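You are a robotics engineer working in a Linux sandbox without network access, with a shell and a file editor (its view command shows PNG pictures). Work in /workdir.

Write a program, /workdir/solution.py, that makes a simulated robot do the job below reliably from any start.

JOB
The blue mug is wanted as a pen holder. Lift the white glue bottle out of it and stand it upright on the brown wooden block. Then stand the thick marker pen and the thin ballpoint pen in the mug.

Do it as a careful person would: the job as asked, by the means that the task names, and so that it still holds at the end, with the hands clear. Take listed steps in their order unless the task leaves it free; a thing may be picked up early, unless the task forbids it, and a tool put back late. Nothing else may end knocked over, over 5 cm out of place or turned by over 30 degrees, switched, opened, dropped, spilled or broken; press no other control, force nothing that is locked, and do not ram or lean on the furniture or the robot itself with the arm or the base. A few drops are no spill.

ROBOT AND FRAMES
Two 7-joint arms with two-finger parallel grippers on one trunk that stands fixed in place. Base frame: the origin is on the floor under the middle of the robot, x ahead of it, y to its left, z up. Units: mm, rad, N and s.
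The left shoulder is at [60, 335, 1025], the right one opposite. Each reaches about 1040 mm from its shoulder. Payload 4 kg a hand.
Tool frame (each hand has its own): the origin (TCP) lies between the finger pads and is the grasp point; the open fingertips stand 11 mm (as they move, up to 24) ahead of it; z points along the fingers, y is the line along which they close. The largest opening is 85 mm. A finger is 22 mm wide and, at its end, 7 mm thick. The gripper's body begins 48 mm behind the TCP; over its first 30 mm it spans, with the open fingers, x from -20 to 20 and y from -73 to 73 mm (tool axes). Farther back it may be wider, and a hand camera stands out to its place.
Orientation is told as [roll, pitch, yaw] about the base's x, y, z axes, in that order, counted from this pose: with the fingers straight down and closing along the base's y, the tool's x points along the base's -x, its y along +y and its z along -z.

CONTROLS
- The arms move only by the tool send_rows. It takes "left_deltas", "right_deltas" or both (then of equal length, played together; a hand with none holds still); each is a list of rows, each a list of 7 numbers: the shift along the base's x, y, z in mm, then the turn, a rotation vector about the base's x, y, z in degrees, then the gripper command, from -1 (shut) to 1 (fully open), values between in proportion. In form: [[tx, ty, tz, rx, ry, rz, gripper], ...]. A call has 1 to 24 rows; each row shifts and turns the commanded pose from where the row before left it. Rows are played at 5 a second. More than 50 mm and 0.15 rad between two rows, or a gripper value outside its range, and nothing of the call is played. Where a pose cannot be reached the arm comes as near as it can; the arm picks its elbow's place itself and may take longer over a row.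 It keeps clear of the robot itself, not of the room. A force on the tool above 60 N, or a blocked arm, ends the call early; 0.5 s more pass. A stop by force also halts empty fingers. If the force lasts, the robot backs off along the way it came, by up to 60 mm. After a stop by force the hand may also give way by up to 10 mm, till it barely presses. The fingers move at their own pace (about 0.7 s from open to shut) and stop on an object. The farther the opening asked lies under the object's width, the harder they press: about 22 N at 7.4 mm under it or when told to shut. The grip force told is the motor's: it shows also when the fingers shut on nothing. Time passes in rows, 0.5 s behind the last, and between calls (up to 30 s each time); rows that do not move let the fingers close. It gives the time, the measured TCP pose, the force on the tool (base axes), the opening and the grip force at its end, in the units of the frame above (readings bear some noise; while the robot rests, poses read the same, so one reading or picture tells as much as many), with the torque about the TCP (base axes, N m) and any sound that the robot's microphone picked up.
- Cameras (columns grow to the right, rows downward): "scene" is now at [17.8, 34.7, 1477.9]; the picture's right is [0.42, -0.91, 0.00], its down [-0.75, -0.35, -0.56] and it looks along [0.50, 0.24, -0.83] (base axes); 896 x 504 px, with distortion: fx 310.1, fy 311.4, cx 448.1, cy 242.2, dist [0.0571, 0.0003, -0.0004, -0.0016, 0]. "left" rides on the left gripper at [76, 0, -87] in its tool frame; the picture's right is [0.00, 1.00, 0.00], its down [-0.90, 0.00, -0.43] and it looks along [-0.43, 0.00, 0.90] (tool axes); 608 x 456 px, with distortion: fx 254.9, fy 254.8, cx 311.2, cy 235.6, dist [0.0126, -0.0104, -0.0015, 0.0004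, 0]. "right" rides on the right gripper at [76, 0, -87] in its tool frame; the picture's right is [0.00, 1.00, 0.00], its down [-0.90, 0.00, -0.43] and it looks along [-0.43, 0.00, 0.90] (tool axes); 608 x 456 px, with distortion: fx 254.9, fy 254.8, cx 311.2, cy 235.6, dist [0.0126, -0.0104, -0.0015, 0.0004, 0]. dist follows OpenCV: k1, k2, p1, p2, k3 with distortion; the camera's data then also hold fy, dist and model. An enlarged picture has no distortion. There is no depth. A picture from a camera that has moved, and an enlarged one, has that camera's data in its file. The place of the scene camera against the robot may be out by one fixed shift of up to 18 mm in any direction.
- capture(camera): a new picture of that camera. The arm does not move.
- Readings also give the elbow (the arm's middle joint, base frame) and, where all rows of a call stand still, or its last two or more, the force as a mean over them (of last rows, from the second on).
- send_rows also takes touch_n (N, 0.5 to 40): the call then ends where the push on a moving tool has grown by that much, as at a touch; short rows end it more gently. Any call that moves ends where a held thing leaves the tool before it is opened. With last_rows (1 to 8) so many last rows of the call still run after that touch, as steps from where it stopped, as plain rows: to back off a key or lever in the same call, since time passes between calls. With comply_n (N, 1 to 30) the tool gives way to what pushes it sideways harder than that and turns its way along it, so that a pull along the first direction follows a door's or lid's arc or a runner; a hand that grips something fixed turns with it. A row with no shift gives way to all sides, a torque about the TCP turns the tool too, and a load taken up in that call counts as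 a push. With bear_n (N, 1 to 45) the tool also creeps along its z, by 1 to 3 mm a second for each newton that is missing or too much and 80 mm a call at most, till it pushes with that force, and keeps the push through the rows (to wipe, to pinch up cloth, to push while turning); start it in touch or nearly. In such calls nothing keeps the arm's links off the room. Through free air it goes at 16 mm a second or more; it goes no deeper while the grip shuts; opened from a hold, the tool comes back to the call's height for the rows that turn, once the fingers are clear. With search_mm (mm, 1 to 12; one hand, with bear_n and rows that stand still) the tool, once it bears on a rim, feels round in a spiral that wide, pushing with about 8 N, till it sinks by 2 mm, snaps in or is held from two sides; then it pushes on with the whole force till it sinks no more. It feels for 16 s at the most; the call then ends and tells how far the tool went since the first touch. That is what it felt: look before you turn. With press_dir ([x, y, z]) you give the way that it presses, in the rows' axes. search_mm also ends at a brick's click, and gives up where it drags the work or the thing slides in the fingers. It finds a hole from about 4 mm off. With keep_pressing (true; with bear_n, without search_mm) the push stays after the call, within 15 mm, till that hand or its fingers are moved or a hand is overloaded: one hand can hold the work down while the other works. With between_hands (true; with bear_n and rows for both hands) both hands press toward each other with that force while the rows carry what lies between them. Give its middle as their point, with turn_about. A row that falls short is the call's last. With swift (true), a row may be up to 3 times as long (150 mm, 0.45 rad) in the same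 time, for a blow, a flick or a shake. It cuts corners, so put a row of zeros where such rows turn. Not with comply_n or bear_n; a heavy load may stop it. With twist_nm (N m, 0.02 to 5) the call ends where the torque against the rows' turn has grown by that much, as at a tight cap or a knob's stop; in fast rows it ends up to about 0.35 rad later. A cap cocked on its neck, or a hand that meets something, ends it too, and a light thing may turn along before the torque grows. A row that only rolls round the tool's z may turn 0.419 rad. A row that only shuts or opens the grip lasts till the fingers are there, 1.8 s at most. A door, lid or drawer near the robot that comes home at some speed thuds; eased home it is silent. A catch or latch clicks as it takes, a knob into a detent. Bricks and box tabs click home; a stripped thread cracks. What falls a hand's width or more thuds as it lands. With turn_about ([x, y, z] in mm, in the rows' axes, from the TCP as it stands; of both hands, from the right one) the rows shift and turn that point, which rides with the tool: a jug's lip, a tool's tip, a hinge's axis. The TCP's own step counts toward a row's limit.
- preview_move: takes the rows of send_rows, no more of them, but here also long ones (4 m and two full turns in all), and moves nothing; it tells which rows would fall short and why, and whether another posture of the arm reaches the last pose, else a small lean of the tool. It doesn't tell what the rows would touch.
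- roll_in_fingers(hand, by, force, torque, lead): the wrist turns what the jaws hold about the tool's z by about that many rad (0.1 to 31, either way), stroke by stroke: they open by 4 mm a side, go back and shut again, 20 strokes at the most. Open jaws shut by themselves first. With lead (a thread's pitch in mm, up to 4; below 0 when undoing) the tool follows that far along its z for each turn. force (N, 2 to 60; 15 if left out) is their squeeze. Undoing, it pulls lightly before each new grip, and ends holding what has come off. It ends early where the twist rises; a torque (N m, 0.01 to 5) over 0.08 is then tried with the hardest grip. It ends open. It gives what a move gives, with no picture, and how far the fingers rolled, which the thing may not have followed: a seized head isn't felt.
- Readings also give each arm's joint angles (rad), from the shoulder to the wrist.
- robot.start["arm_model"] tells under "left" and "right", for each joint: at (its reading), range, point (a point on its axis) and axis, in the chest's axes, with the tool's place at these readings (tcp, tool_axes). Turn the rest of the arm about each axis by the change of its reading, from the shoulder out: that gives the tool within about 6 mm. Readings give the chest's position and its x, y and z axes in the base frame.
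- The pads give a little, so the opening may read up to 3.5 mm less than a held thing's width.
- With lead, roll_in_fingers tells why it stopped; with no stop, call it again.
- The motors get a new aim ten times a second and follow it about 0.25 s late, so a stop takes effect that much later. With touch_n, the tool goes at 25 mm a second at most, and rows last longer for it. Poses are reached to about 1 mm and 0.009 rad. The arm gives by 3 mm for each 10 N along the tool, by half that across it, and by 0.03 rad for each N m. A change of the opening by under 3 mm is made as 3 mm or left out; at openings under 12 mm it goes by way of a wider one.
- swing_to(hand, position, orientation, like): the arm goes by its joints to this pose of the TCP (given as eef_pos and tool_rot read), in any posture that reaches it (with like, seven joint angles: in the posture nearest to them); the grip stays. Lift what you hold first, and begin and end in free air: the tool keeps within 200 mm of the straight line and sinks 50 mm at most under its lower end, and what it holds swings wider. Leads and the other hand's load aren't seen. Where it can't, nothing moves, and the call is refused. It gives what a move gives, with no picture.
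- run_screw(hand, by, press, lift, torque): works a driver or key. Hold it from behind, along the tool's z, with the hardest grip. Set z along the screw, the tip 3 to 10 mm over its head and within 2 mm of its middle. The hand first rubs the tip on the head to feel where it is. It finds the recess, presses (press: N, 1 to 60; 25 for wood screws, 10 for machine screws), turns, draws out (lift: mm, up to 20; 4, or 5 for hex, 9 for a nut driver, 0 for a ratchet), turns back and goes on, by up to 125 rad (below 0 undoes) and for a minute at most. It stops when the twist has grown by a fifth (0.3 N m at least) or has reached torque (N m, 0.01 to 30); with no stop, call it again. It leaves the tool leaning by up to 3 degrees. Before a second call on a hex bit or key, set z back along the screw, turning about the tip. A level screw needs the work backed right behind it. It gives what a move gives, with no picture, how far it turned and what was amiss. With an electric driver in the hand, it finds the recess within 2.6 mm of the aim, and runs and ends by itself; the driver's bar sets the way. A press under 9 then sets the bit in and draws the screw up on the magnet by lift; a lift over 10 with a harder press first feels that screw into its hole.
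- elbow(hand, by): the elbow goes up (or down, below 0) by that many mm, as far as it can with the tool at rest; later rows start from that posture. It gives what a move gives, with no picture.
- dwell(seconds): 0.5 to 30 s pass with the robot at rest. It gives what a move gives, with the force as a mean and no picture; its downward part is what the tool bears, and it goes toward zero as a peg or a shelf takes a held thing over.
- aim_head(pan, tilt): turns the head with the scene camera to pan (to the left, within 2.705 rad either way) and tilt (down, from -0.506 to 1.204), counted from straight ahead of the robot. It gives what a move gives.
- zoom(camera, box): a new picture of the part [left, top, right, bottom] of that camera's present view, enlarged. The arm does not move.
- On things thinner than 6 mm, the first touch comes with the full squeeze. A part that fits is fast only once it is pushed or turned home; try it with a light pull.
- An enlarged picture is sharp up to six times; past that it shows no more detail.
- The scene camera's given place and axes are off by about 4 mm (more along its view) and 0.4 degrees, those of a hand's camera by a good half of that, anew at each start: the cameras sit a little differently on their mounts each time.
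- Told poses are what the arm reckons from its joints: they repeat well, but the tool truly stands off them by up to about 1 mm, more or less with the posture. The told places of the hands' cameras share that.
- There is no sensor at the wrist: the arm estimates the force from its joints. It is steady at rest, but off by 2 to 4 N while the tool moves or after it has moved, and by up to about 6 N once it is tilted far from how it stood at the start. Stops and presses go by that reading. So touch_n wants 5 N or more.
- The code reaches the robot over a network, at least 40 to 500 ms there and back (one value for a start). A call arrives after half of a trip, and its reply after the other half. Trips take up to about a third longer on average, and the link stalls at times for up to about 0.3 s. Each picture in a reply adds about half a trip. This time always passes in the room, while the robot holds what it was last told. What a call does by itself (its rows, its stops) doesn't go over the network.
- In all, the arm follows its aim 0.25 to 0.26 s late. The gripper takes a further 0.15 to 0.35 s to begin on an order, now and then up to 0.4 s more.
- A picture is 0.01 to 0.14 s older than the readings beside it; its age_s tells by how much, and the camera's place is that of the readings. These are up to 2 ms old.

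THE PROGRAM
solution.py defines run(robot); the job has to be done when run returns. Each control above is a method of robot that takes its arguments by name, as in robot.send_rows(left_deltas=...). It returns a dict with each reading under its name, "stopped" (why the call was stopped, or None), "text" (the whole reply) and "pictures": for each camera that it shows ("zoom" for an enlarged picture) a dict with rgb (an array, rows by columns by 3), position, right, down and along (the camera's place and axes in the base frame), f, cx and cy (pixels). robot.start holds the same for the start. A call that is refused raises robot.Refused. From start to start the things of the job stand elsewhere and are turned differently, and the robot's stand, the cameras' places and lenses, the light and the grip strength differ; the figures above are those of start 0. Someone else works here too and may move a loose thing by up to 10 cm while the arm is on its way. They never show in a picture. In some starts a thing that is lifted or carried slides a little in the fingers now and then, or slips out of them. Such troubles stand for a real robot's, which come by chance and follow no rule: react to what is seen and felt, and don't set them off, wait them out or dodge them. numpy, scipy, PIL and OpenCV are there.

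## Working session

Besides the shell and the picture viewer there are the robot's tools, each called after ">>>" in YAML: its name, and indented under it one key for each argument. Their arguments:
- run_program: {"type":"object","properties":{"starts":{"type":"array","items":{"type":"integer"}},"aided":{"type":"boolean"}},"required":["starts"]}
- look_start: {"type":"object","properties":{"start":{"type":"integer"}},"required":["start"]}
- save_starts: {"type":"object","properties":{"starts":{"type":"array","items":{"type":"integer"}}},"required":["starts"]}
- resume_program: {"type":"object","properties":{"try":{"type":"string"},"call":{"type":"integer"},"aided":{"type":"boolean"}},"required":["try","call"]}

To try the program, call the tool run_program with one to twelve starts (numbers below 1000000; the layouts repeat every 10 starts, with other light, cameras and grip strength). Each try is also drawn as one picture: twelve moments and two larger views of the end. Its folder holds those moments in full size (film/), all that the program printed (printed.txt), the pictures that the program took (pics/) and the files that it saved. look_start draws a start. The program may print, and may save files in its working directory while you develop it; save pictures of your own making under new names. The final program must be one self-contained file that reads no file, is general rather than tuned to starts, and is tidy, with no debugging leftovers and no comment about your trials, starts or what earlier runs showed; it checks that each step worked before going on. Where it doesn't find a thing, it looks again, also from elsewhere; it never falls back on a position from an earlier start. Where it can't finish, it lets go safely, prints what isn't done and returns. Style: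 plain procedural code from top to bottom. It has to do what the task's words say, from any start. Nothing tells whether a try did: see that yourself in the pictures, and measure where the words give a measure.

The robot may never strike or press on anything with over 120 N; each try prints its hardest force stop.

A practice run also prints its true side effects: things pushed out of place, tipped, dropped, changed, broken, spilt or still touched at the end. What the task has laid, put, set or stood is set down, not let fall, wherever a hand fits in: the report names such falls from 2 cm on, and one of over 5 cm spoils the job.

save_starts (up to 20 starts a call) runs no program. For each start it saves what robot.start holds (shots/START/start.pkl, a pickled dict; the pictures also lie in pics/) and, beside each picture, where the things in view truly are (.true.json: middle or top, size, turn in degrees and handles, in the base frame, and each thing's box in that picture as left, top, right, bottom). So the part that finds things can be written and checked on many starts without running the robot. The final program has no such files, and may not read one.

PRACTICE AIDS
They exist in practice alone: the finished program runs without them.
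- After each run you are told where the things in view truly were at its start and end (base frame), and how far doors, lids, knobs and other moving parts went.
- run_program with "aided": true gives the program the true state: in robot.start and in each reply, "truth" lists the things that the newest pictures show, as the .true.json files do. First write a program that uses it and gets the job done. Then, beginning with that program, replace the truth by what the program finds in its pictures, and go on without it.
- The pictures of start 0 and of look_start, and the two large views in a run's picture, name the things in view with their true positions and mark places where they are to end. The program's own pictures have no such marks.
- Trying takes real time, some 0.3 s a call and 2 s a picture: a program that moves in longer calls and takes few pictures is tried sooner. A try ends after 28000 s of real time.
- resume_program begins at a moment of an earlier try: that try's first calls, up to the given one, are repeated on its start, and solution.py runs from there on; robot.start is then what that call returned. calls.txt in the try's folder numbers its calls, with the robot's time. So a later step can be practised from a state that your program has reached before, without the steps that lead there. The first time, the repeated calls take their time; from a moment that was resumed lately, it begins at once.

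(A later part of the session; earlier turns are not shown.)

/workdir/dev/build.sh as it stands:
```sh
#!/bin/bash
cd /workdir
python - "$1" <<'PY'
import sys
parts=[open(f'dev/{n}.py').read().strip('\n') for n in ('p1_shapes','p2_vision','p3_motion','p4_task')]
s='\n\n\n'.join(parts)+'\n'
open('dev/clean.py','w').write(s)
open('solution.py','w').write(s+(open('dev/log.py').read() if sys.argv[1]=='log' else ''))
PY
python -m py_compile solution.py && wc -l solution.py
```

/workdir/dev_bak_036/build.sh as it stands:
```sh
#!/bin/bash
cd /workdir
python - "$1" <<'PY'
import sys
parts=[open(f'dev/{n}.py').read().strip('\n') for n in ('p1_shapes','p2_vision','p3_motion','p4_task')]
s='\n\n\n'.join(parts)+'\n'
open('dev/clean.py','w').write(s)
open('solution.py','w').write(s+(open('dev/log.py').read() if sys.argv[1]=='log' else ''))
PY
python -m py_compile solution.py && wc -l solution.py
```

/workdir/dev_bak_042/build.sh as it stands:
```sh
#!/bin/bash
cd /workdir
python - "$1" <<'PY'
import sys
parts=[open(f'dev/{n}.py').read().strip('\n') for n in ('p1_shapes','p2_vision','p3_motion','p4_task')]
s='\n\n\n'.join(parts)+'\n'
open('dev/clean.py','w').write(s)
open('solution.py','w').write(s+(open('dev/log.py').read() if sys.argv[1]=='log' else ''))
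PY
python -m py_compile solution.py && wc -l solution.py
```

>>> run_program:
  starts: [0,1,2,5,8,9,10,11]
  aided: true

```text
start 0: the program ran to its end; ended at 361 s after 200 calls; force stops 0; side effects: none; picture: runs/046_start0/film.png
truly, at the start (base frame, mm): glue bottle middle [770.0, 120.0, 859.0], turned -90.0 degrees; burnishing block middle [834.0, -59.0, 776.0], turned -85.0 degrees; marker pen middle [594.0, -38.0, 774.0], turned -115.0 degrees; mug middle [770.0, 102.0, 812.0], turned -90.0 degrees; ballpoint pen middle [670.0, -40.0, 769.0], turned -90.0 degrees; scrubbing brush middle [707.0, -210.0, 802.0], turned 0.0 degrees
truly, at the end (base frame, mm): glue bottle middle [836.0, -60.0, 874.0], turned -97.0 degrees; burnishing block middle [834.0, -59.0, 776.0], turned -85.0 degrees; marker pen middle [784.0, 131.0, 837.0], turned -125.0 degrees; mug middle [770.0, 102.0, 812.0], turned -90.0 degrees; ballpoint pen middle [767.0, 142.0, 828.0], turned -145.0 degrees; scrubbing brush middle [707.0, -210.0, 802.0], turned 0.0 degrees
truly, parts that move: desk lamp switch slides from 0 (shut) to 2 (open) mm: -0 at the start, -0 to -0 on the way, -0 at the end
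Done: the glue bottle stands on the block, and both pens stand in the mug.
real 484 cpu 104

start 1: the program ran to its end; ended at 491 s after 224 calls; force stops 0; side effects: none; picture: runs/046_start1/film.png
truly, at the start (base frame, mm): glue bottle middle [820.0, 120.0, 859.0], turned -90.0 degrees; burnishing block middle [866.0, -79.0, 776.0], turned -21.0 degrees; marker pen middle [677.0, 226.0, 774.0], turned -153.0 degrees; mug middle [820.0, 102.0, 812.0], turned -90.0 degrees; ballpoint pen middle [720.0, -40.0, 769.0], turned -90.0 degrees; scrubbing brush middle [757.0, -210.0, 802.0], turned 0.0 degrees
truly, at the end (base frame, mm): glue bottle middle [869.0, -77.0, 874.0], turned -59.0 degrees; burnishing block middle [866.0, -79.0, 776.0], turned -21.0 degrees; marker pen middle [832.0, 136.0, 839.0], turned 65.0 degrees; mug middle [820.0, 102.0, 812.0], turned -90.0 degrees; ballpoint pen middle [824.0, 117.0, 822.0], turned -161.0 degrees; scrubbing brush middle [757.0, -210.0, 802.0], turned 0.0 degrees
truly, parts that move: desk lamp switch slides from 0 (shut) to 2 (open) mm: -0 at the start, -0 to -0 on the way, -0 at the end
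The bottle has slid down and hangs by its nozzle.
The bottle is not held well enough to be carried.
Done: the glue bottle stands on the block, and both pens stand in the mug.
real 549 cpu 116

start 2: the program ran to its end; ended at 323 s after 187 calls; force stops 0; side effects: none; picture: runs/046_start2/film.png
truly, at the start (base frame, mm): glue bottle middle [820.0, 70.0, 859.0], turned -90.0 degrees; burnishing block middle [917.0, 100.0, 776.0], turned -85.0 degrees; marker pen middle [641.0, -152.0, 774.0], turned 123.0 degrees; mug middle [820.0, 52.0, 812.0], turned -90.0 degrees; ballpoint pen middle [720.0, -90.0, 769.0], turned -90.0 degrees; scrubbing brush middle [757.0, -260.0, 802.0], turned 0.0 degrees
truly, at the end (base frame, mm): glue bottle middle [918.0, 99.0, 874.0], turned -86.0 degrees; burnishing block middle [917.0, 100.0, 776.0], turned -85.0 degrees; marker pen middle [840.0, 74.0, 839.0], turned 7.0 degrees; mug middle [820.0, 52.0, 812.0], turned -90.0 degrees; ballpoint pen middle [836.0, 57.0, 828.0], turned -170.0 degrees; scrubbing brush middle [757.0, -260.0, 802.0], turned 0.0 degrees
truly, parts that move: desk lamp switch slides from 0 (shut) to 2 (open) mm: -0 at the start, -0 to -0 on the way, -0 at the end
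Done: the glue bottle stands on the block, and both pens stand in the mug.
real 432 cpu 103

start 5: the program ran to its end; ended at 429 s after 234 calls; force stops 0; side effects: none; picture: runs/046_start5/film.png
truly, at the start (base frame, mm): glue bottle middle [820.0, 70.0, 859.0], turned -90.0 degrees; burnishing block middle [887.0, -125.0, 776.0], turned 177.0 degrees; marker pen middle [634.0, -50.0, 774.0], turned 72.0 degrees; mug middle [820.0, 52.0, 812.0], turned -90.0 degrees; ballpoint pen middle [720.0, -90.0, 769.0], turned -90.0 degrees
truly, at the end (base frame, mm): glue bottle middle [889.0, -122.0, 874.0], turned -133.0 degrees; burnishing block middle [887.0, -125.0, 776.0], turned 177.0 degrees; marker pen middle [818.0, 91.0, 839.0], turned -90.0 degrees; mug middle [820.0, 52.0, 812.0], turned -90.0 degrees; ballpoint pen middle [825.0, 70.0, 822.0], turned -118.0 degrees; scrubbing brush middle [757.0, -260.0, 802.0], turned 0.0 degrees
truly, parts that move: desk lamp switch slides from 0 (shut) to 2 (open) mm: -0 at the start, -0 to -0 on the way, -0 at the end
Done: the glue bottle stands on the block, and both pens stand in the mug.
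real 559 cpu 118

start 8: the program ran to its end; ended at 419 s after 210 calls; force stops 0; side effects: none; picture: runs/046_start8/film.png
truly, at the start (base frame, mm): glue bottle middle [820.0, 120.0, 859.0], turned -90.0 degrees; burnishing block middle [918.0, -76.0, 776.0], turned 91.0 degrees; marker pen middle [652.0, 195.0, 774.0], turned 74.0 degrees; mug middle [820.0, 102.0, 812.0], turned -90.0 degrees; ballpoint pen middle [720.0, -40.0, 769.0], turned -90.0 degrees; scrubbing brush middle [757.0, -210.0, 802.0], turned 0.0 degrees
truly, at the end (base frame, mm): glue bottle middle [918.0, -75.0, 874.0], turned -90.0 degrees; burnishing block middle [918.0, -76.0, 776.0], turned 91.0 degrees; marker pen middle [827.0, 112.0, 839.0], turned 129.0 degrees; mug middle [820.0, 102.0, 812.0], turned -90.0 degrees; ballpoint pen middle [814.0, 122.0, 822.0], turned 50.0 degrees; scrubbing brush middle [757.0, -210.0, 802.0], turned 0.0 degrees
truly, parts that move: desk lamp switch slides from 0 (shut) to 2 (open) mm: -0 at the start, -0 to -0 on the way, -0 at the end
Done: the glue bottle stands on the block, and both pens stand in the mug.
real 519 cpu 109

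start 9: the program ran to its end; ended at 376 s after 208 calls; force stops 0; side effects: none; picture: runs/046_start9/film.png
truly, at the start (base frame, mm): glue bottle middle [770.0, 70.0, 859.0], turned -90.0 degrees; burnishing block middle [852.0, -129.0, 776.0], turned 46.0 degrees; marker pen middle [681.0, 182.0, 774.0], turned 1.0 degrees; mug middle [770.0, 52.0, 812.0], turned -90.0 degrees; ballpoint pen middle [670.0, -90.0, 769.0], turned -90.0 degrees
truly, at the end (base frame, mm): glue bottle middle [853.0, -127.0, 874.0], turned -111.0 degrees; burnishing block middle [852.0, -129.0, 776.0], turned 46.0 degrees; marker pen middle [790.0, 66.0, 839.0], turned 158.0 degrees; mug middle [770.0, 51.0, 812.0], turned -90.0 degrees; ballpoint pen middle [763.0, 54.0, 831.0], turned -98.0 degrees; scrubbing brush middle [707.0, -260.0, 802.0], turned 0.0 degrees
truly, parts that move: desk lamp switch slides from 0 (shut) to 2 (open) mm: -0 at the start, -0 to -0 on the way, -0 at the end
Done: the glue bottle stands on the block, and both pens stand in the mug.
real 498 cpu 111

start 10: the program ran to its end; ended at 432 s after 209 calls; force stops 0; side effects: none; picture: runs/046_start10/film.png
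truly, at the start (base frame, mm): glue bottle middle [770.0, 120.0, 859.0], turned -90.0 degrees; burnishing block middle [834.0, -59.0, 776.0], turned -85.0 degrees; marker pen middle [594.0, -38.0, 774.0], turned -115.0 degrees; mug middle [770.0, 102.0, 812.0], turned -90.0 degrees; ballpoint pen middle [670.0, -40.0, 769.0], turned -90.0 degrees; scrubbing brush middle [707.0, -210.0, 802.0], turned 0.0 degrees
truly, at the end (base frame, mm): glue bottle middle [836.0, -58.0, 874.0], turned -94.0 degrees; burnishing block middle [834.0, -59.0, 776.0], turned -85.0 degrees; marker pen middle [791.0, 122.0, 839.0], turned 22.0 degrees; mug middle [770.0, 101.0, 812.0], turned -90.0 degrees; ballpoint pen middle [747.0, 108.0, 830.0], turned 23.0 degrees; scrubbing brush middle [707.0, -210.0, 802.0], turned 0.0 degrees
truly, parts that move: desk lamp switch slides from 0 (shut) to 2 (open) mm: -0 at the start, -0 to -0 on the way, -0 at the end
Done: the glue bottle stands on the block, and both pens stand in the mug.
real 517 cpu 103

start 11: the program ran to its end; ended at 365 s after 199 calls; force stops 0; side effects: none; picture: runs/046_start11/film.png
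truly, at the start (base frame, mm): glue bottle middle [820.0, 120.0, 859.0], turned -90.0 degrees; burnishing block middle [866.0, -79.0, 776.0], turned -21.0 degrees; marker pen middle [677.0, 226.0, 774.0], turned -153.0 degrees; mug middle [820.0, 102.0, 812.0], turned -90.0 degrees; ballpoint pen middle [720.0, -40.0, 769.0], turned -90.0 degrees
truly, at the end (base frame, mm): glue bottle middle [867.0, -78.0, 874.0], turned -58.0 degrees; burnishing block middle [866.0, -79.0, 776.0], turned -21.0 degrees; marker pen middle [841.0, 123.0, 839.0], turned -3.0 degrees; mug middle [820.0, 102.0, 812.0], turned -90.0 degrees; ballpoint pen middle [802.0, 104.0, 830.0], turned 22.0 degrees; scrubbing brush middle [757.0, -210.0, 802.0], turned 0.0 degrees
truly, parts that move: desk lamp switch slides from 0 (shut) to 2 (open) mm: -0 at the start, -0 to -0 on the way, -0 at the end
Done: the glue bottle stands on the block, and both pens stand in the mug.
real 477 cpu 106
```

```bash
cd /workdir; for s in 0 1 2 5 8 9 10 11; do bash dev/ev.sh 046_start$s | grep -E "==|plan|NO PLAN|The |STOP|REFUSED" | sed -E 's/goal\[[^]]*\]//' | awk '!/\] *$/ || /plan/' | cut -c1-110 | awk '/==/{print;next} /plan/ && /\(/{print;next} /NO PLAN|The |STOP|REFUSED/{print}' | uniq; done | head -120
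```

```text
== 046_start0
  plan left cost0.69  ('left',0,40) 
  plan right cost1.92  ('right',-1,0,0.25,0,-20,12) 
  NO PLAN
  plan left cost1.20  ('left',-1,0,0,0,36,20) 
  plan left cost2.15  ('left',1,0,0.5,0,-45,12) 
  NO PLAN
  plan left cost1.07  ('left',-1,0,0,0,36,20) 
== 046_start1
  plan left cost1.30  ('left',-30,50) 
   t46 l n8 [813,129,958,-46,0,50] w13.1 q[-0.1,0.9,-0.3,1.2,-0.8,0.5,1.3] STOP stopped in row 6 (left hand): 
The bottle has slid down and hangs by its nozzle.
The bottle is not held well enough to be carried.
  plan left cost3.05  ('left',-1,0,0.5,-15,-20,12) 
  NO PLAN
  plan right cost1.28  ('right',1,0,0,0,30,20) 
  plan left cost3.68  ('left',1,0,0.5,15,-45,12) 
  NO PLAN
  plan left cost1.15  ('left',-1,0,0,0,36,20) 
== 046_start2
  plan left cost0.85  ('left',0,40) 
  plan right cost3.05  ('right',1,0,0.5,-15,36,12) 
  plan left cost2.72  ('left',-1,0,0.5,0,36,12) 
  plan left cost4.14  ('left',1,30,0.5,0,-45,12) 
  NO PLAN
  plan left cost1.15  ('left',-1,0,0,0,36,20) 
== 046_start5
  plan right cost0.90  ('right',0,50) 
  plan right cost2.14  ('right',1,0,0.5,0,-20,12) 
  NO PLAN
  plan right cost1.88  ('right',-1,0,0,0,36,20) 
  plan left cost2.75  ('left',1,0,0.5,0,-45,12) 
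  NO PLAN
  plan left cost1.16  ('left',-1,0,0,0,36,20) 
== 046_start8
  plan right cost1.37  ('right',0,50) 
  plan right cost2.14  ('right',1,0,0.25,0,-45,12) 
  NO PLAN
  plan right cost1.49  ('right',-1,0,0,0,36,20) 
  plan left cost2.63  ('left',1,15,0.75,0,-45,12) 
  NO PLAN
  plan left cost1.05  ('left',-1,0,0,0,36,20) 
== 046_start9
  plan right cost1.24  ('right',0,40) 
  plan left cost2.08  ('left',1,0,0.25,0,-20,12) 
  NO PLAN
  plan left cost1.11  ('left',-1,0,0,0,36,20) 
  plan right cost3.57  ('right',-1,0,0.5,-15,-20,12) 
  NO PLAN
  plan left cost1.12  ('left',1,0,0,0,36,20) 
== 046_start10
  plan left cost0.70  ('left',0,40) 
  plan right cost3.03  ('right',-1,0,0.5,-15,-20,12) 
  plan right cost3.75  ('right',-1,0,0.5,-15,20,12) 
  NO PLAN
  plan right cost1.14  ('right',1,0,0,0,36,20) 
  plan left cost2.16  ('left',1,0,0.75,0,-45,12) 
  NO PLAN
  plan left cost1.08  ('left',-1,0,0,0,36,20) 
== 046_start11
  plan left cost1.30  ('left',-30,50) 
  plan left cost1.97  ('left',-1,0,0.25,0,-20,12) 
  NO PLAN
  plan left cost1.21  ('left',1,0,0,0,36,20) 
  plan left cost2.68  ('left',1,0,0.5,0,-45,12) 
  NO PLAN
  plan left cost1.11  ('left',-1,0,0,0,36,20) 
```

```bash
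cd /workdir; bash dev/build.sh clean; awk 'length>120' solution.py; grep -nE "DEV|truth|open\(|pickle|imwrite|start [0-9]|TODO|_D\." solution.py; python -m pyflakes solution.py 2>/dev/null | head; cat dev/p2_vision.py
```

```text
1306 solution.py
# ---------------------------------------------------------------- pictures

def camera_pose(picture):
    axes = np.column_stack([picture[key] for key in ("right", "down", "along")])
    return frame(picture["position"], Rotation.from_matrix(axes).as_matrix())


def project(view, points):
    """Pixels and depths of points."""
    local = within(view.eye, points)
    depth = np.maximum(local[..., 2:], 1.0)
    return local[..., :2] * view.f / depth + view.centre, depth[..., 0]


def sample(view, image, points):
    """An image's values where points appear in a view; 0 outside of it."""
    pixels = np.rint(project(view, points)[0]).astype(int)
    inside = np.all((pixels >= 0) & (pixels < image.shape[1::-1]), axis=-1)
    values = np.zeros(inside.shape + image.shape[2:], image.dtype)
    values[inside] = image[pixels[inside][:, 1], pixels[inside][:, 0]]
    return values


def outline(pixels):
    """The convex outline of some pixels, in sixteenths of a pixel."""
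    return cv2.convexHull(np.rint(np.clip(pixels, -2e4, 2e4) * 16).astype(np.int32))


def robot_mask(w, view):
    """Where the robot's arms and hands show in a view."""
    mask = np.zeros(view.tone.shape[:2], np.uint8)
    ball = turned((-45, 35), (0, 60), (45, 35), sides=8)
    for hand in HANDS:
        tool = tool_frame(w, hand)
        parts = [carry(tool, corners) for corners, _ in hand_parts(w.read[hand + "_grip_width"])]
        if hand != view.camera:
            joints = [w.arms[hand].shoulder, np.array(w.read[hand + "_elbow"]), on_axis(tool, -w.arms[hand].hand)]
            parts += [np.vstack([ball + a, ball + b]) for a, b in zip(joints, joints[1:])]
        for corners in parts[:5] if hand == view.camera else parts:
            pixels, depth = project(view, corners)
            if depth.min() > 5:
                rim = 1.0 if hand == view.camera else 5.0
                cv2.fillConvexPoly(mask, outline(pixels), 1, shift=4)
                cv2.polylines(mask, [outline(pixels)], True, 1, int(1 + 2 * rim * view.f / depth.mean()), shift=4)
    return mask > 0


def bench_points(w, view):
    """Where each pixel's line of sight meets the plane of the bench."""
    pixels = np.dstack(np.indices(view.tone.shape[:2])[::-1])
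    rays = np.dstack([(pixels - view.centre) / view.f, np.ones(pixels.shape[:2])]) @ view.eye[:3, :3].T
    return view.eye[:3, 3] + rays * (w.table - view.eye[2, 3]) / np.minimum(rays[..., 2:], -0.01)


def ramp(value, threshold, width):
    return np.clip((value - threshold) / width, -1, 1)


def classify(w, view):
    """Rates each pixel from -1 to 1 for each colour, by how it differs from the bench's wood."""
    camera = w.cameras[view.camera]
    view.eye = view.told @ camera.error
    view.free = ~robot_mask(w, view)
    red, blue, light = np.moveaxis(view.tone - camera.wood, 2, 0)
    wood = -ramp(np.hypot(red, blue), 0.07, 0.02)
    bare = light[(wood > 0) & view.free]
    light = light - (np.median(bare) if bare.size > 0.1 * light.size else 0)
    teal = np.minimum(ramp(-red, 0.17, 0.07), -ramp(blue, 0.3, 0.07))
    paler = ramp(blue - red + 0.15 * np.clip(light, 0, 0.3), 0.085, 0.04)
    grey = np.minimum.reduce([paler, -ramp(blue, 0.3, 0.07), -ramp(-red, 0.2, 0.05)])
    black = np.maximum(np.minimum(grey, ramp(-light, 0.25, 0.2)),
                       np.minimum(ramp(-light, 1.0, 0.2), -ramp(np.hypot(red, blue), 0.3, 0.07)))
    view.dull = np.dstack([np.minimum(grey, ramp(light, -0.3, 0.2)), black, np.maximum(grey, black), teal])
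    if w.backdrop:
        # A dull colour tells nothing where the background has it too.
        telling = sample(w.backdrop, w.backdrop.telling, bench_points(w, view))
        view.dull = np.where(telling, view.dull, np.minimum(view.dull, CHANCE))
    white, black, grey, teal = np.moveaxis(view.dull, 2, 0)
    purple = np.minimum(ramp(blue, 0.35, 0.15), ramp(red, 0.05, 0.08))
    view.colours = {
        "wood": wood, "teal": teal, "white": white, "black": black, "purple": purple, "any": np.zeros_like(wood),
        "blue": np.minimum(ramp(blue, 0.33, 0.15), ramp(-red, 0.1, 0.1)),
        "brown": np.minimum(ramp(red - blue, 0.15, 0.06), ramp(red, 0.065, 0.03)),
        "label": np.maximum(grey, purple),
        "teal or black": np.maximum(teal, black),
    }


def take_view(w, name, points=None):
    """A picture of one camera, enlarged to the given points if there are any."""
    camera = w.cameras[name]
    carrier = np.eye(4) if name == "scene" else tool_frame(w, name)
    limits = np.tile(camera.size, 2)
    window = limits * [0, 0, 1, 1]
    if points is not None:
        camera.eye = carrier @ camera.mount @ camera.error
        pixels = project(camera, points)[0]
        wanted = np.clip(np.r_[pixels.min(0), pixels.max(0)], 0, limits)
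        if np.all(wanted[2:] - wanted[:2] > 40):
            window = wanted
    picture = w.robot.zoom(camera=name, box=[int(edge) for edge in window])["pictures"]["zoom"]
    logs = np.log(cv2.GaussianBlur(picture["rgb"].astype(np.float32), (0, 0), 0.8) + 8)
    tone = np.dstack([logs[..., 0] - logs[..., 1], logs[..., 2] - logs[..., 1], logs.mean(2)])
    view = SimpleNamespace(camera=name, told=camera_pose(picture), tone=tone, f=picture["f"],
                           centre=np.array([picture["cx"], picture["cy"]]))
    camera.mount = np.linalg.inv(carrier) @ view.told
    classify(w, view)
    return view


# ---------------------------------------------------------------- fitting shapes to pictures

def paint(view, name, pose):
    """Draws a thing: part i as 1 + i, a band round it as 1 + i + the number of parts.

    Gives the drawing and the slice of the view that it covers."""
    projected = [project(view, carry(pose, corners)) for _, corners in PARTS[name]]
    depths = [depth.mean() for _, depth in projected]
    if min(depth.min() for _, depth in projected) < 15:
        return np.zeros((0, 0), np.uint8), np.s_[:0, :0]
    band = int(1 + 7 * view.f / np.mean(depths))
    pixels = np.vstack([pixels for pixels, _ in projected])
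    size = view.free.shape[::-1]
    low = np.clip(pixels.min(0) - band, 0, size).astype(int)
    high = np.clip(pixels.max(0) + band, 0, size).astype(int)
    drawing = np.zeros((high - low)[::-1], np.uint8)
    if drawing.size:
        outlines = [(int(i), outline(projected[i][0] - low)) for i in np.argsort(depths)[::-1]]
        for i, shape in outlines:
            cv2.polylines(drawing, [shape], True, 1 + i + len(outlines), band, shift=4)
        for i, shape in outlines:
            cv2.fillConvexPoly(drawing, shape, 1 + i, shift=4)
    return drawing, np.s_[low[1]:high[1], low[0]:high[0]]


def keep_backdrop(w, view):
    """Notes from a view where each dull colour stands out from what is behind the things."""
    view.telling = (cv2.dilate(view.dull, np.ones((5, 5), np.uint8)) <= CHANCE) | ~view.free[..., None]
    for name, pose in w.poses.items():
        drawing, window = paint(view, name, pose)
        view.telling[window][drawing > 0] = True
    w.backdrop = view


def evidence_for(w, name, views):
    """Per view: what each pixel scores under each number of a thing's drawing, and how much it counts.

    A pixel counts by its mm^2 but at most 1, so that coarse views count less. It does not count
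    where the robot or a taller thing covers it, or another thing accounts for it."""
    spot = carry(w.poses[name], middle(name)[None])[0] if name in w.poses else ZONE_MIDDLE
    flat = name == "block" or name in w.poses and abs(w.poses[name][2, 2]) < 0.01
    evidence = []
    for view in views:
        taken = np.zeros(view.free.shape, np.uint8)
        for other in w.poses.keys() - {name}:
            drawing, window = paint(view, other, w.poses[other])
            hides = other == "mug" and flat or other == "bottle" and name != "mug"
            for i, (colour, _) in enumerate(PARTS[other]):
                taken[window] |= (drawing == 1 + i) & (hides or view.colours[colour][window] > 0)
        area = np.float32(min(np.linalg.norm(spot - view.eye[:3, 3]) / view.f, 1) ** 2)
        counts = area * (view.free & (cv2.dilate(taken, np.ones((3, 3), np.uint8)) == 0))
        inside = [WEIGHT.get(colour, 1) * (view.colours[colour] - CHANCE) * counts for colour, _ in PARTS[name]]
        scores = np.stack([np.zeros_like(inside[0])] + inside + [-np.maximum(score, 0) for score in inside])
        evidence.append((view, scores, counts, area))
    return evidence


def agreement(evidence, name, pose):
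    """How much better than by chance the pictures agree with a thing in this pose, in mm^2."""
    total = 0.0
    for view, scores, _, _ in evidence:
        drawing, window = paint(view, name, pose)
        total += np.take_along_axis(scores[(slice(None),) + window], drawing[None], 0).sum()
    return total


def judge(evidence, name, pose):
    """A pose with how much of the thing shows (1: one whole view), how well that matches, and both in one."""
    visible, whole = 1.0, 1.0
    weights = np.array([0] + [WEIGHT.get(colour, 1) for colour, _ in PARTS[name]] + [0] * len(PARTS[name]))
    for view, _, counts, area in evidence:
        drawing, window = paint(view, name, pose)
        visible += (weights[drawing] * counts[window]).sum()
        whole = max(whole, area * weights[drawing].sum())
    score = agreement(evidence, name, pose)
    shown = visible / whole if visible > 1 else 0
    return SimpleNamespace(pose=pose, shown=shown, match=CHANCE + score / visible, merit=score / whole)


def refine(evidence, name, pose_of, start, steps=(4, 2, 1, 0.5)):
    """Climbs from `start` to the numbers whose pose agrees best with the pictures."""
    best = np.array(start, float)
    top = agreement(evidence, name, pose_of(best))
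    for step in steps:
        for _ in range(10):
            before = top
            for move in np.eye(len(best)) * step:
                for numbers in (best + move, best - move):
                    score = agreement(evidence, name, pose_of(numbers))
                    if score > top:
                        best, top = numbers, score
                        break
            if top == before:
                break
    return judge(evidence, name, pose_of(best))


def refine_along(evidence, name, pose, pivot, shifts, turns, **options):
    """Refines a pose by shifts along some directions and turns about some axes through a pivot."""
    shifts, turns = np.reshape(shifts, (-1, 3)), np.reshape(turns, (-1, 3))

    def pose_of(numbers):
        return frame(numbers[:len(shifts)] @ shifts) @ turned_about(pivot, numbers[len(shifts):] @ turns / 60) @ pose

    return refine(evidence, name, pose_of, np.zeros(len(shifts) + len(turns)), **options)


# ---------------------------------------------------------------- finding the things

def support(w, name, places):
    """The height of what a thing rests on at these (x, y): bench, block or the mug's floor."""
    places = np.asarray(places)[..., :2]
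    points = np.concatenate([places, np.full(places.shape[:-1] + (1,), w.table)], -1)
    height = points[..., 2].copy()
    if name in LENGTH and "block" in w.poses:
        height += BLOCK_HEIGHT * np.all(np.abs(within(w.poses["block"], points)[..., :2]) < (57, 32), axis=-1)
    if name == "bottle" and "mug" in w.poses:
        height += MUG_FLOOR * (np.linalg.norm(places - w.poses["mug"][:2, 3], axis=-1) < 25)
    return height


def resting_pose(w, name, lying, numbers):
    """The pose(s) of a thing at rest, from (x, y) of its key part and its turn as an arc at 60 mm."""
    numbers = np.asarray(numbers, float)
    turn = Rotation.from_rotvec(numbers[..., 2:] / 60 * UP).as_matrix()
    height = support(w, name, numbers) + (LYING_HEIGHT[name] if lying else middle(name)[2])
    if lying:
        turn = turn @ np.array([[0, 0, 1], [1, 0, 0], [0, 1, 0]])
    return frame(np.concatenate([numbers[..., :2], height[..., None]], -1) - turn @ middle(name), turn)


def leaning_pose(w, name, flipped, numbers):
    """The pose of a pen in the mug, from (x, y) of its foot and of where it passes the rim."""
    room = MUG_BORE - LYING_HEIGHT[name] + 1
    low, high = (spot * min(1.0, room / max(np.linalg.norm(spot), 1e-6)) for spot in np.reshape(numbers, (2, 2)))
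    axis = unit(np.r_[high - low, MUG_HEIGHT - MUG_FLOOR - LYING_HEIGHT[name] / 2])
    foot = w.poses["mug"][:3, 3] + np.r_[low, MUG_FLOOR + LYING_HEIGHT[name] * np.hypot(*axis[:2])]
    if flipped:
        foot, axis = foot + LENGTH[name] * axis, -axis
    side = unit(np.cross([0, 1, 0], axis))
    return frame(foot, np.column_stack([side, np.cross(axis, side), axis]))


def zone_grid(step):
    xs, ys = np.arange(*ZONE_X, step), np.arange(*ZONE_Y, step)
    return np.stack(np.meshgrid(xs, ys, indexing="ij"), -1).astype(float)


def votes_for(evidence, number, points):
    """What points score, in all views together, under one number of a drawing."""
    return sum(sample(view, scores[number], points) / area for view, scores, _, area in evidence)


def resting_guesses(w, evidence, name, lying, count):
    """The likeliest places of a thing at rest anywhere in the zone, as (votes, numbers)."""
    places = zone_grid(3 if name == "ballpoint" else 6).reshape(-1, 2)
    height = support(w, name, places) + (LYING_HEIGHT[name] if lying else middle(name)[2])
    votes = votes_for(evidence, 1 + KEY_PART[name], np.c_[places, height])
    places = places[votes > max(0, 0.3 * votes.max())]
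    if not len(places):
        return []
    arcs = np.linspace(0, 120 * np.pi, 36 if lying else 8, endpoint=False)
    numbers = np.c_[np.repeat(places, len(arcs), 0), np.tile(arcs, len(places))]
    poses = resting_pose(w, name, lying, numbers)
    votes = np.zeros(len(numbers))
    for i, (_, corners) in enumerate(PARTS[name]):
        centre, half = corners.mean(0), np.ptp(corners, axis=0) / 2
        probes = {1 + i: centre + 0.6 * np.diag(half)[np.argmax(half)] * [[-1], [0], [1]]}
        if name in PENS:
            probes[1 + i + len(PARTS[name])] = centre + [[half[0] + 8, 0, 0], [-half[0] - 8, 0, 0]]
        for number, points in probes.items():
            votes += votes_for(evidence, number, carry(poses, points)).sum(1)
    guesses = []
    while len(guesses) < count and votes.max() > 0:
        best = numbers[np.argmax(votes)]
        guesses.append((votes.max(), best))
        alike = np.cos((numbers[:, 2] - best[2]) / 60) > 0.5
        votes[alike & (np.linalg.norm(numbers[:, :2] - best[:2], axis=1) < 40)] = 0
    return guesses


def resting_fits(w, evidence, name):
    fits = []
    for lying in {"mug": [False], "block": [False], "bottle": [False, True]}.get(name, [True]):
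        for _, guess in resting_guesses(w, evidence, name, lying, 3):
            fits.append(refine(evidence, name, lambda numbers: resting_pose(w, name, lying, numbers), guess, COARSE))
    return [settle(evidence, name, fit.pose) for fit in fits] if name == "mug" else fits


def best_turn(evidence, name, pose, pivot, axis):
    """The best of a thing's poses all round an axis."""
    turns = [turned_about(pivot, angle * axis) @ pose for angle in np.arange(0, 2 * np.pi, np.pi / 12)]
    return max(turns, key=lambda option: agreement(evidence, name, option))


def leaning_fits(w, evidence, name):
    spots = [np.zeros(2)] + list(turned((0, 24), sides=6)[:, :2])
    starts = [np.r_[low, high] for low in spots for high in turned((0, 28), sides=14)[:, :2]]
    fits = []
    for flipped in (False, True):
        def pose_of(numbers):
            return leaning_pose(w, name, flipped, numbers)
        ranked = sorted(starts, key=lambda start: promise(judge(evidence, name, pose_of(start))))
        fits += [refine(evidence, name, pose_of, start) for start in ranked[-3:]]
    return fits


def promise(fit):
    """Ranks rough fits: a near miss is worth more than a pose in which the thing would be hidden."""
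    return fit.merit + fit.shown


def convincing(fit):
    return fit.merit > 0.04 and fit.shown > 0.25


def settle(evidence, name, pose):
    """Refines the pose of a thing at rest by sliding and turning it on what it rests on."""
    if name in ("mug", "bottle") and pose[2, 2] > 0.99:
        pose = best_turn(evidence, name, pose, pose[:3, 3], pose[:3, 2])
    return refine_along(evidence, name, pose, carry(pose, middle(name)[None])[0], np.eye(3)[:2], UP)


def likeliest(name, expected, fits):
    """The best fit, given that a thing is more likely to be near where it is expected."""
    return max(fits, key=lambda fit: fit.merit - min(0.008 * displacement(name, expected, fit.pose), 0.25))


def find(w, name, views):
    """Searches the pictures for a thing that is not in a hand, and notes its pose if it shows."""
    evidence = evidence_for(w, name, views)
    fits = [judge(evidence, name, w.poses[name]), settle(evidence, name, w.poses[name])] if name in w.poses else []
    if not (fits and fits[1].match > 0.6 and fits[1].shown > 1 and is_level(fits[1].pose)):
        fits += resting_fits(w, evidence, name)
        if name in PENS and "mug" in w.poses:
            fits += leaning_fits(w, evidence, name)
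    if not fits:
        return False
    if name in w.poses:
        # Only a strong likeness may move a thing far, or from a place that does not show empty.
        reach = 70 if fits[0].merit > -0.05 else 160
        fits = [fit for fit in fits if displacement(name, w.poses[name], fit.pose) < reach or fit.merit > 0.55]
    best = max(fits, key=lambda fit: fit.merit)
    if name in LENGTH and best.shown > 1.5 and best.match < 0.5:
        askew = refine_along(evidence, name, best.pose, on_axis(best.pose, LENGTH[name] / 2), np.eye(3), np.eye(3))
        if askew.match > best.match + 0.2:
            fits.append(askew)
    best = likeliest(name, w.poses.get(name, best.pose), fits)
    found = convincing(best) and (name in w.poses or best.merit > 0.15)
    if found:
        w.poses[name] = best.pose
    return found


def find_held(w, views):
    """Finds how the held thing sits in the fingers, if it has plainly slid or swung between them."""
    name, tool = w.held.name, tool_frame(w, w.held.hand)
    evidence = evidence_for(w, name, views)
    pads, axes = on_axis(tool, 20), tool[:3, :3].T
    pose = w.poses[name]
    if name == "bottle":
        pose = best_turn(evidence, name, pose, pose[:3, 3], pose[:3, 2])
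    expected = judge(evidence, name, pose)
    starts = [expected]
    if expected.match < 0.45:
        swings = [turned_about(pads, angle * axes[1]) @ pose for angle in np.radians(np.arange(-90, 91, 3))]
        starts += sorted((judge(evidence, name, swing) for swing in swings), key=promise)[-2:]
    # The farther the thing would have moved, the plainer the pictures have to show it.
    fits = [refine_along(evidence, name, start.pose, pads, axes, axes[1]) for start in starts]
    fits = [fit for fit in fits if convincing(fit) and fit.match > expected.match + 0.08
            and fit.merit > 0.0015 * displacement(name, pose, fit.pose)]
    if fits:
        pose = likeliest(name, pose, fits).pose
    w.poses[name], w.held.grip = pose, np.linalg.inv(tool) @ pose


def in_mug(w, name, pose):
    """Whether a thing in this pose reaches well down into the mug."""
    if "mug" not in w.poses:
        return False
    ends = within(w.poses["mug"], carry(pose, np.array([[0, 0, 0], [0, 0, LENGTH[name]]], float)))
    foot, top = ends[np.argsort(ends[:, 2])]
    return np.hypot(*foot[:2]) < MUG_BORE and foot[2] < 0.6 * MUG_HEIGHT and top[2] > 0.9 * MUG_HEIGHT


def is_level(pose):
    """Whether a thing stands upright or lies flat."""
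    return abs(pose[2, 2]) > 0.9999 or abs(pose[2, 2]) < 0.01


def align_cameras(w, views, names):
    """Corrects the cameras' mounts and the bench's height, so that all views agree on these things.

    What earlier pictures told is kept as w.belief: its numbers, and a matrix of their weights."""
    centres = [carry(w.poses[name], middle(name)[None])[0] - w.table * UP for name in names]
    rays = []
    for i, name in enumerate(names):
        for evidence in evidence_for(w, name, views):
            view = evidence[0]
            fit = refine_along([evidence], name, w.poses[name], centres[i], view.eye[:3, :2].T, [], steps=COARSE)
            centre = carry(fit.pose, middle(name)[None])
            if fit.match > 0.4 and fit.shown > 0.6 and sample(view, view.free, centre)[0]:
                ray = within(view.eye, centre[0])
                rays.append((i, view, unit(ray) / (1 + ray[2] / view.f)))

    def unpack(numbers):
        errors = numbers[:18].reshape(3, 6)
        mounts = frame(errors[:, :3], Rotation.from_rotvec(errors[:, 3:], degrees=True).as_matrix())
        return dict(zip(CAMERAS, mounts)), np.c_[numbers[19:].reshape(-1, 2), np.full(len(names), numbers[18])]

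    def misses(numbers):
        errors, shifts = unpack(numbers)
        off = [np.cross(within(view.told @ errors[view.camera], centres[i] + shifts[i]), ray) for i, view, ray in rays]
        return np.concatenate([weights @ (numbers[:19] - believed), numbers[19:] / 50] + off)

    believed, weights = w.belief
    found = least_squares(misses, np.r_[believed, np.zeros(2 * len(names))], loss="soft_l1", f_scale=2)
    spread = np.linalg.inv(found.jac.T @ found.jac)[:19, :19]
    w.belief = found.x[:19], np.linalg.cholesky(np.linalg.inv(spread)).T
    errors, shifts = unpack(found.x)
    slides = dict(zip(names, shifts[:, :2]))
    for name in w.poses:
        w.poses[name] = frame(np.r_[slides.get(name, (0, 0)), found.x[18] - w.table]) @ w.poses[name]
    w.table = found.x[18]
    for view in views:
        w.cameras[view.camera].error = errors[view.camera]
        classify(w, view)


def note_bench_height(w, height):
    """Adds a felt height of the bench, good to a millimetre, to what is believed."""
    believed, weights = w.belief
    both = np.vstack([weights, np.eye(19)[18]])
    w.belief = np.linalg.lstsq(both, np.r_[weights @ believed, height], rcond=None)[0], both


def find_bench(w, views):
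    """Finds the mug, and by it the bench's height and the colour of the wood in each camera."""
    evidence = evidence_for(w, "mug", views)
    options = []
    for w.table in np.arange(550.0, 1000.0, 12.0):
        for _, guess in resting_guesses(w, evidence, "mug", False, 1):
            options.append(judge(evidence, "mug", resting_pose(w, "mug", False, guess)))
    if not options:
        return False
    pose = max(options, key=lambda fit: fit.merit).pose
    fit = refine_along(evidence, "mug", pose, pose[:3, 3], np.eye(3), UP, steps=COARSE)
    if fit.match < 0.1:
        return False
    w.poses["mug"], w.table = fit.pose, fit.pose[2, 3]
    around = fit.pose[:3, 3] + turned(*[(0, radius) for radius in range(70, 200, 10)], sides=60)
    for view in views:
        tones = sample(view, view.tone, around)[sample(view, view.free, around)]
        if len(tones) > 50:
            w.cameras[view.camera].wood = np.median(tones, axis=0)
        classify(w, view)
    doubts = [10, 10, 10, 0.35, 0.35, 0.35] + [2.5, 2.5, 3.5, 0.25, 0.25, 0.25] * 2 + [50]
    w.belief = np.r_[np.zeros(18), w.table], np.diag(1 / np.array(doubts))
    align_cameras(w, views, ["mug"])
    del w.poses["mug"]
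    return find(w, "mug", views)


def map_clutter(w, views):
    """Notes where the bench begins and how far each spot of it is from anything that covers the wood."""
    step = 5
    places = zone_grid(step)
    points = np.dstack([places, np.full(places.shape[:2], w.table)])
    bare = np.any([sample(view, (view.colours["wood"] > 0) & view.free, points) for view in views], axis=0)
    bare = cv2.morphologyEx(bare.astype(np.uint8), cv2.MORPH_OPEN, np.ones((3, 3), np.uint8)) > 0
    w.front = places[np.argmax(bare.mean(1) > 0.5 * bare.mean(1).max()), 0, 0]
    covered = ~bare & (places[..., 0] > w.front + 2 * step)
    for name, pose in w.poses.items():
        covered &= gap_to(name, pose, points) > 30
    covered = cv2.morphologyEx(covered.astype(np.uint8), cv2.MORPH_OPEN, np.ones((7, 7), np.uint8))
    w.clutter = step * (cv2.distanceTransform(1 - covered, cv2.DIST_L2, 3)
                        - cv2.distanceTransform(covered, cv2.DIST_L2, 3))
```

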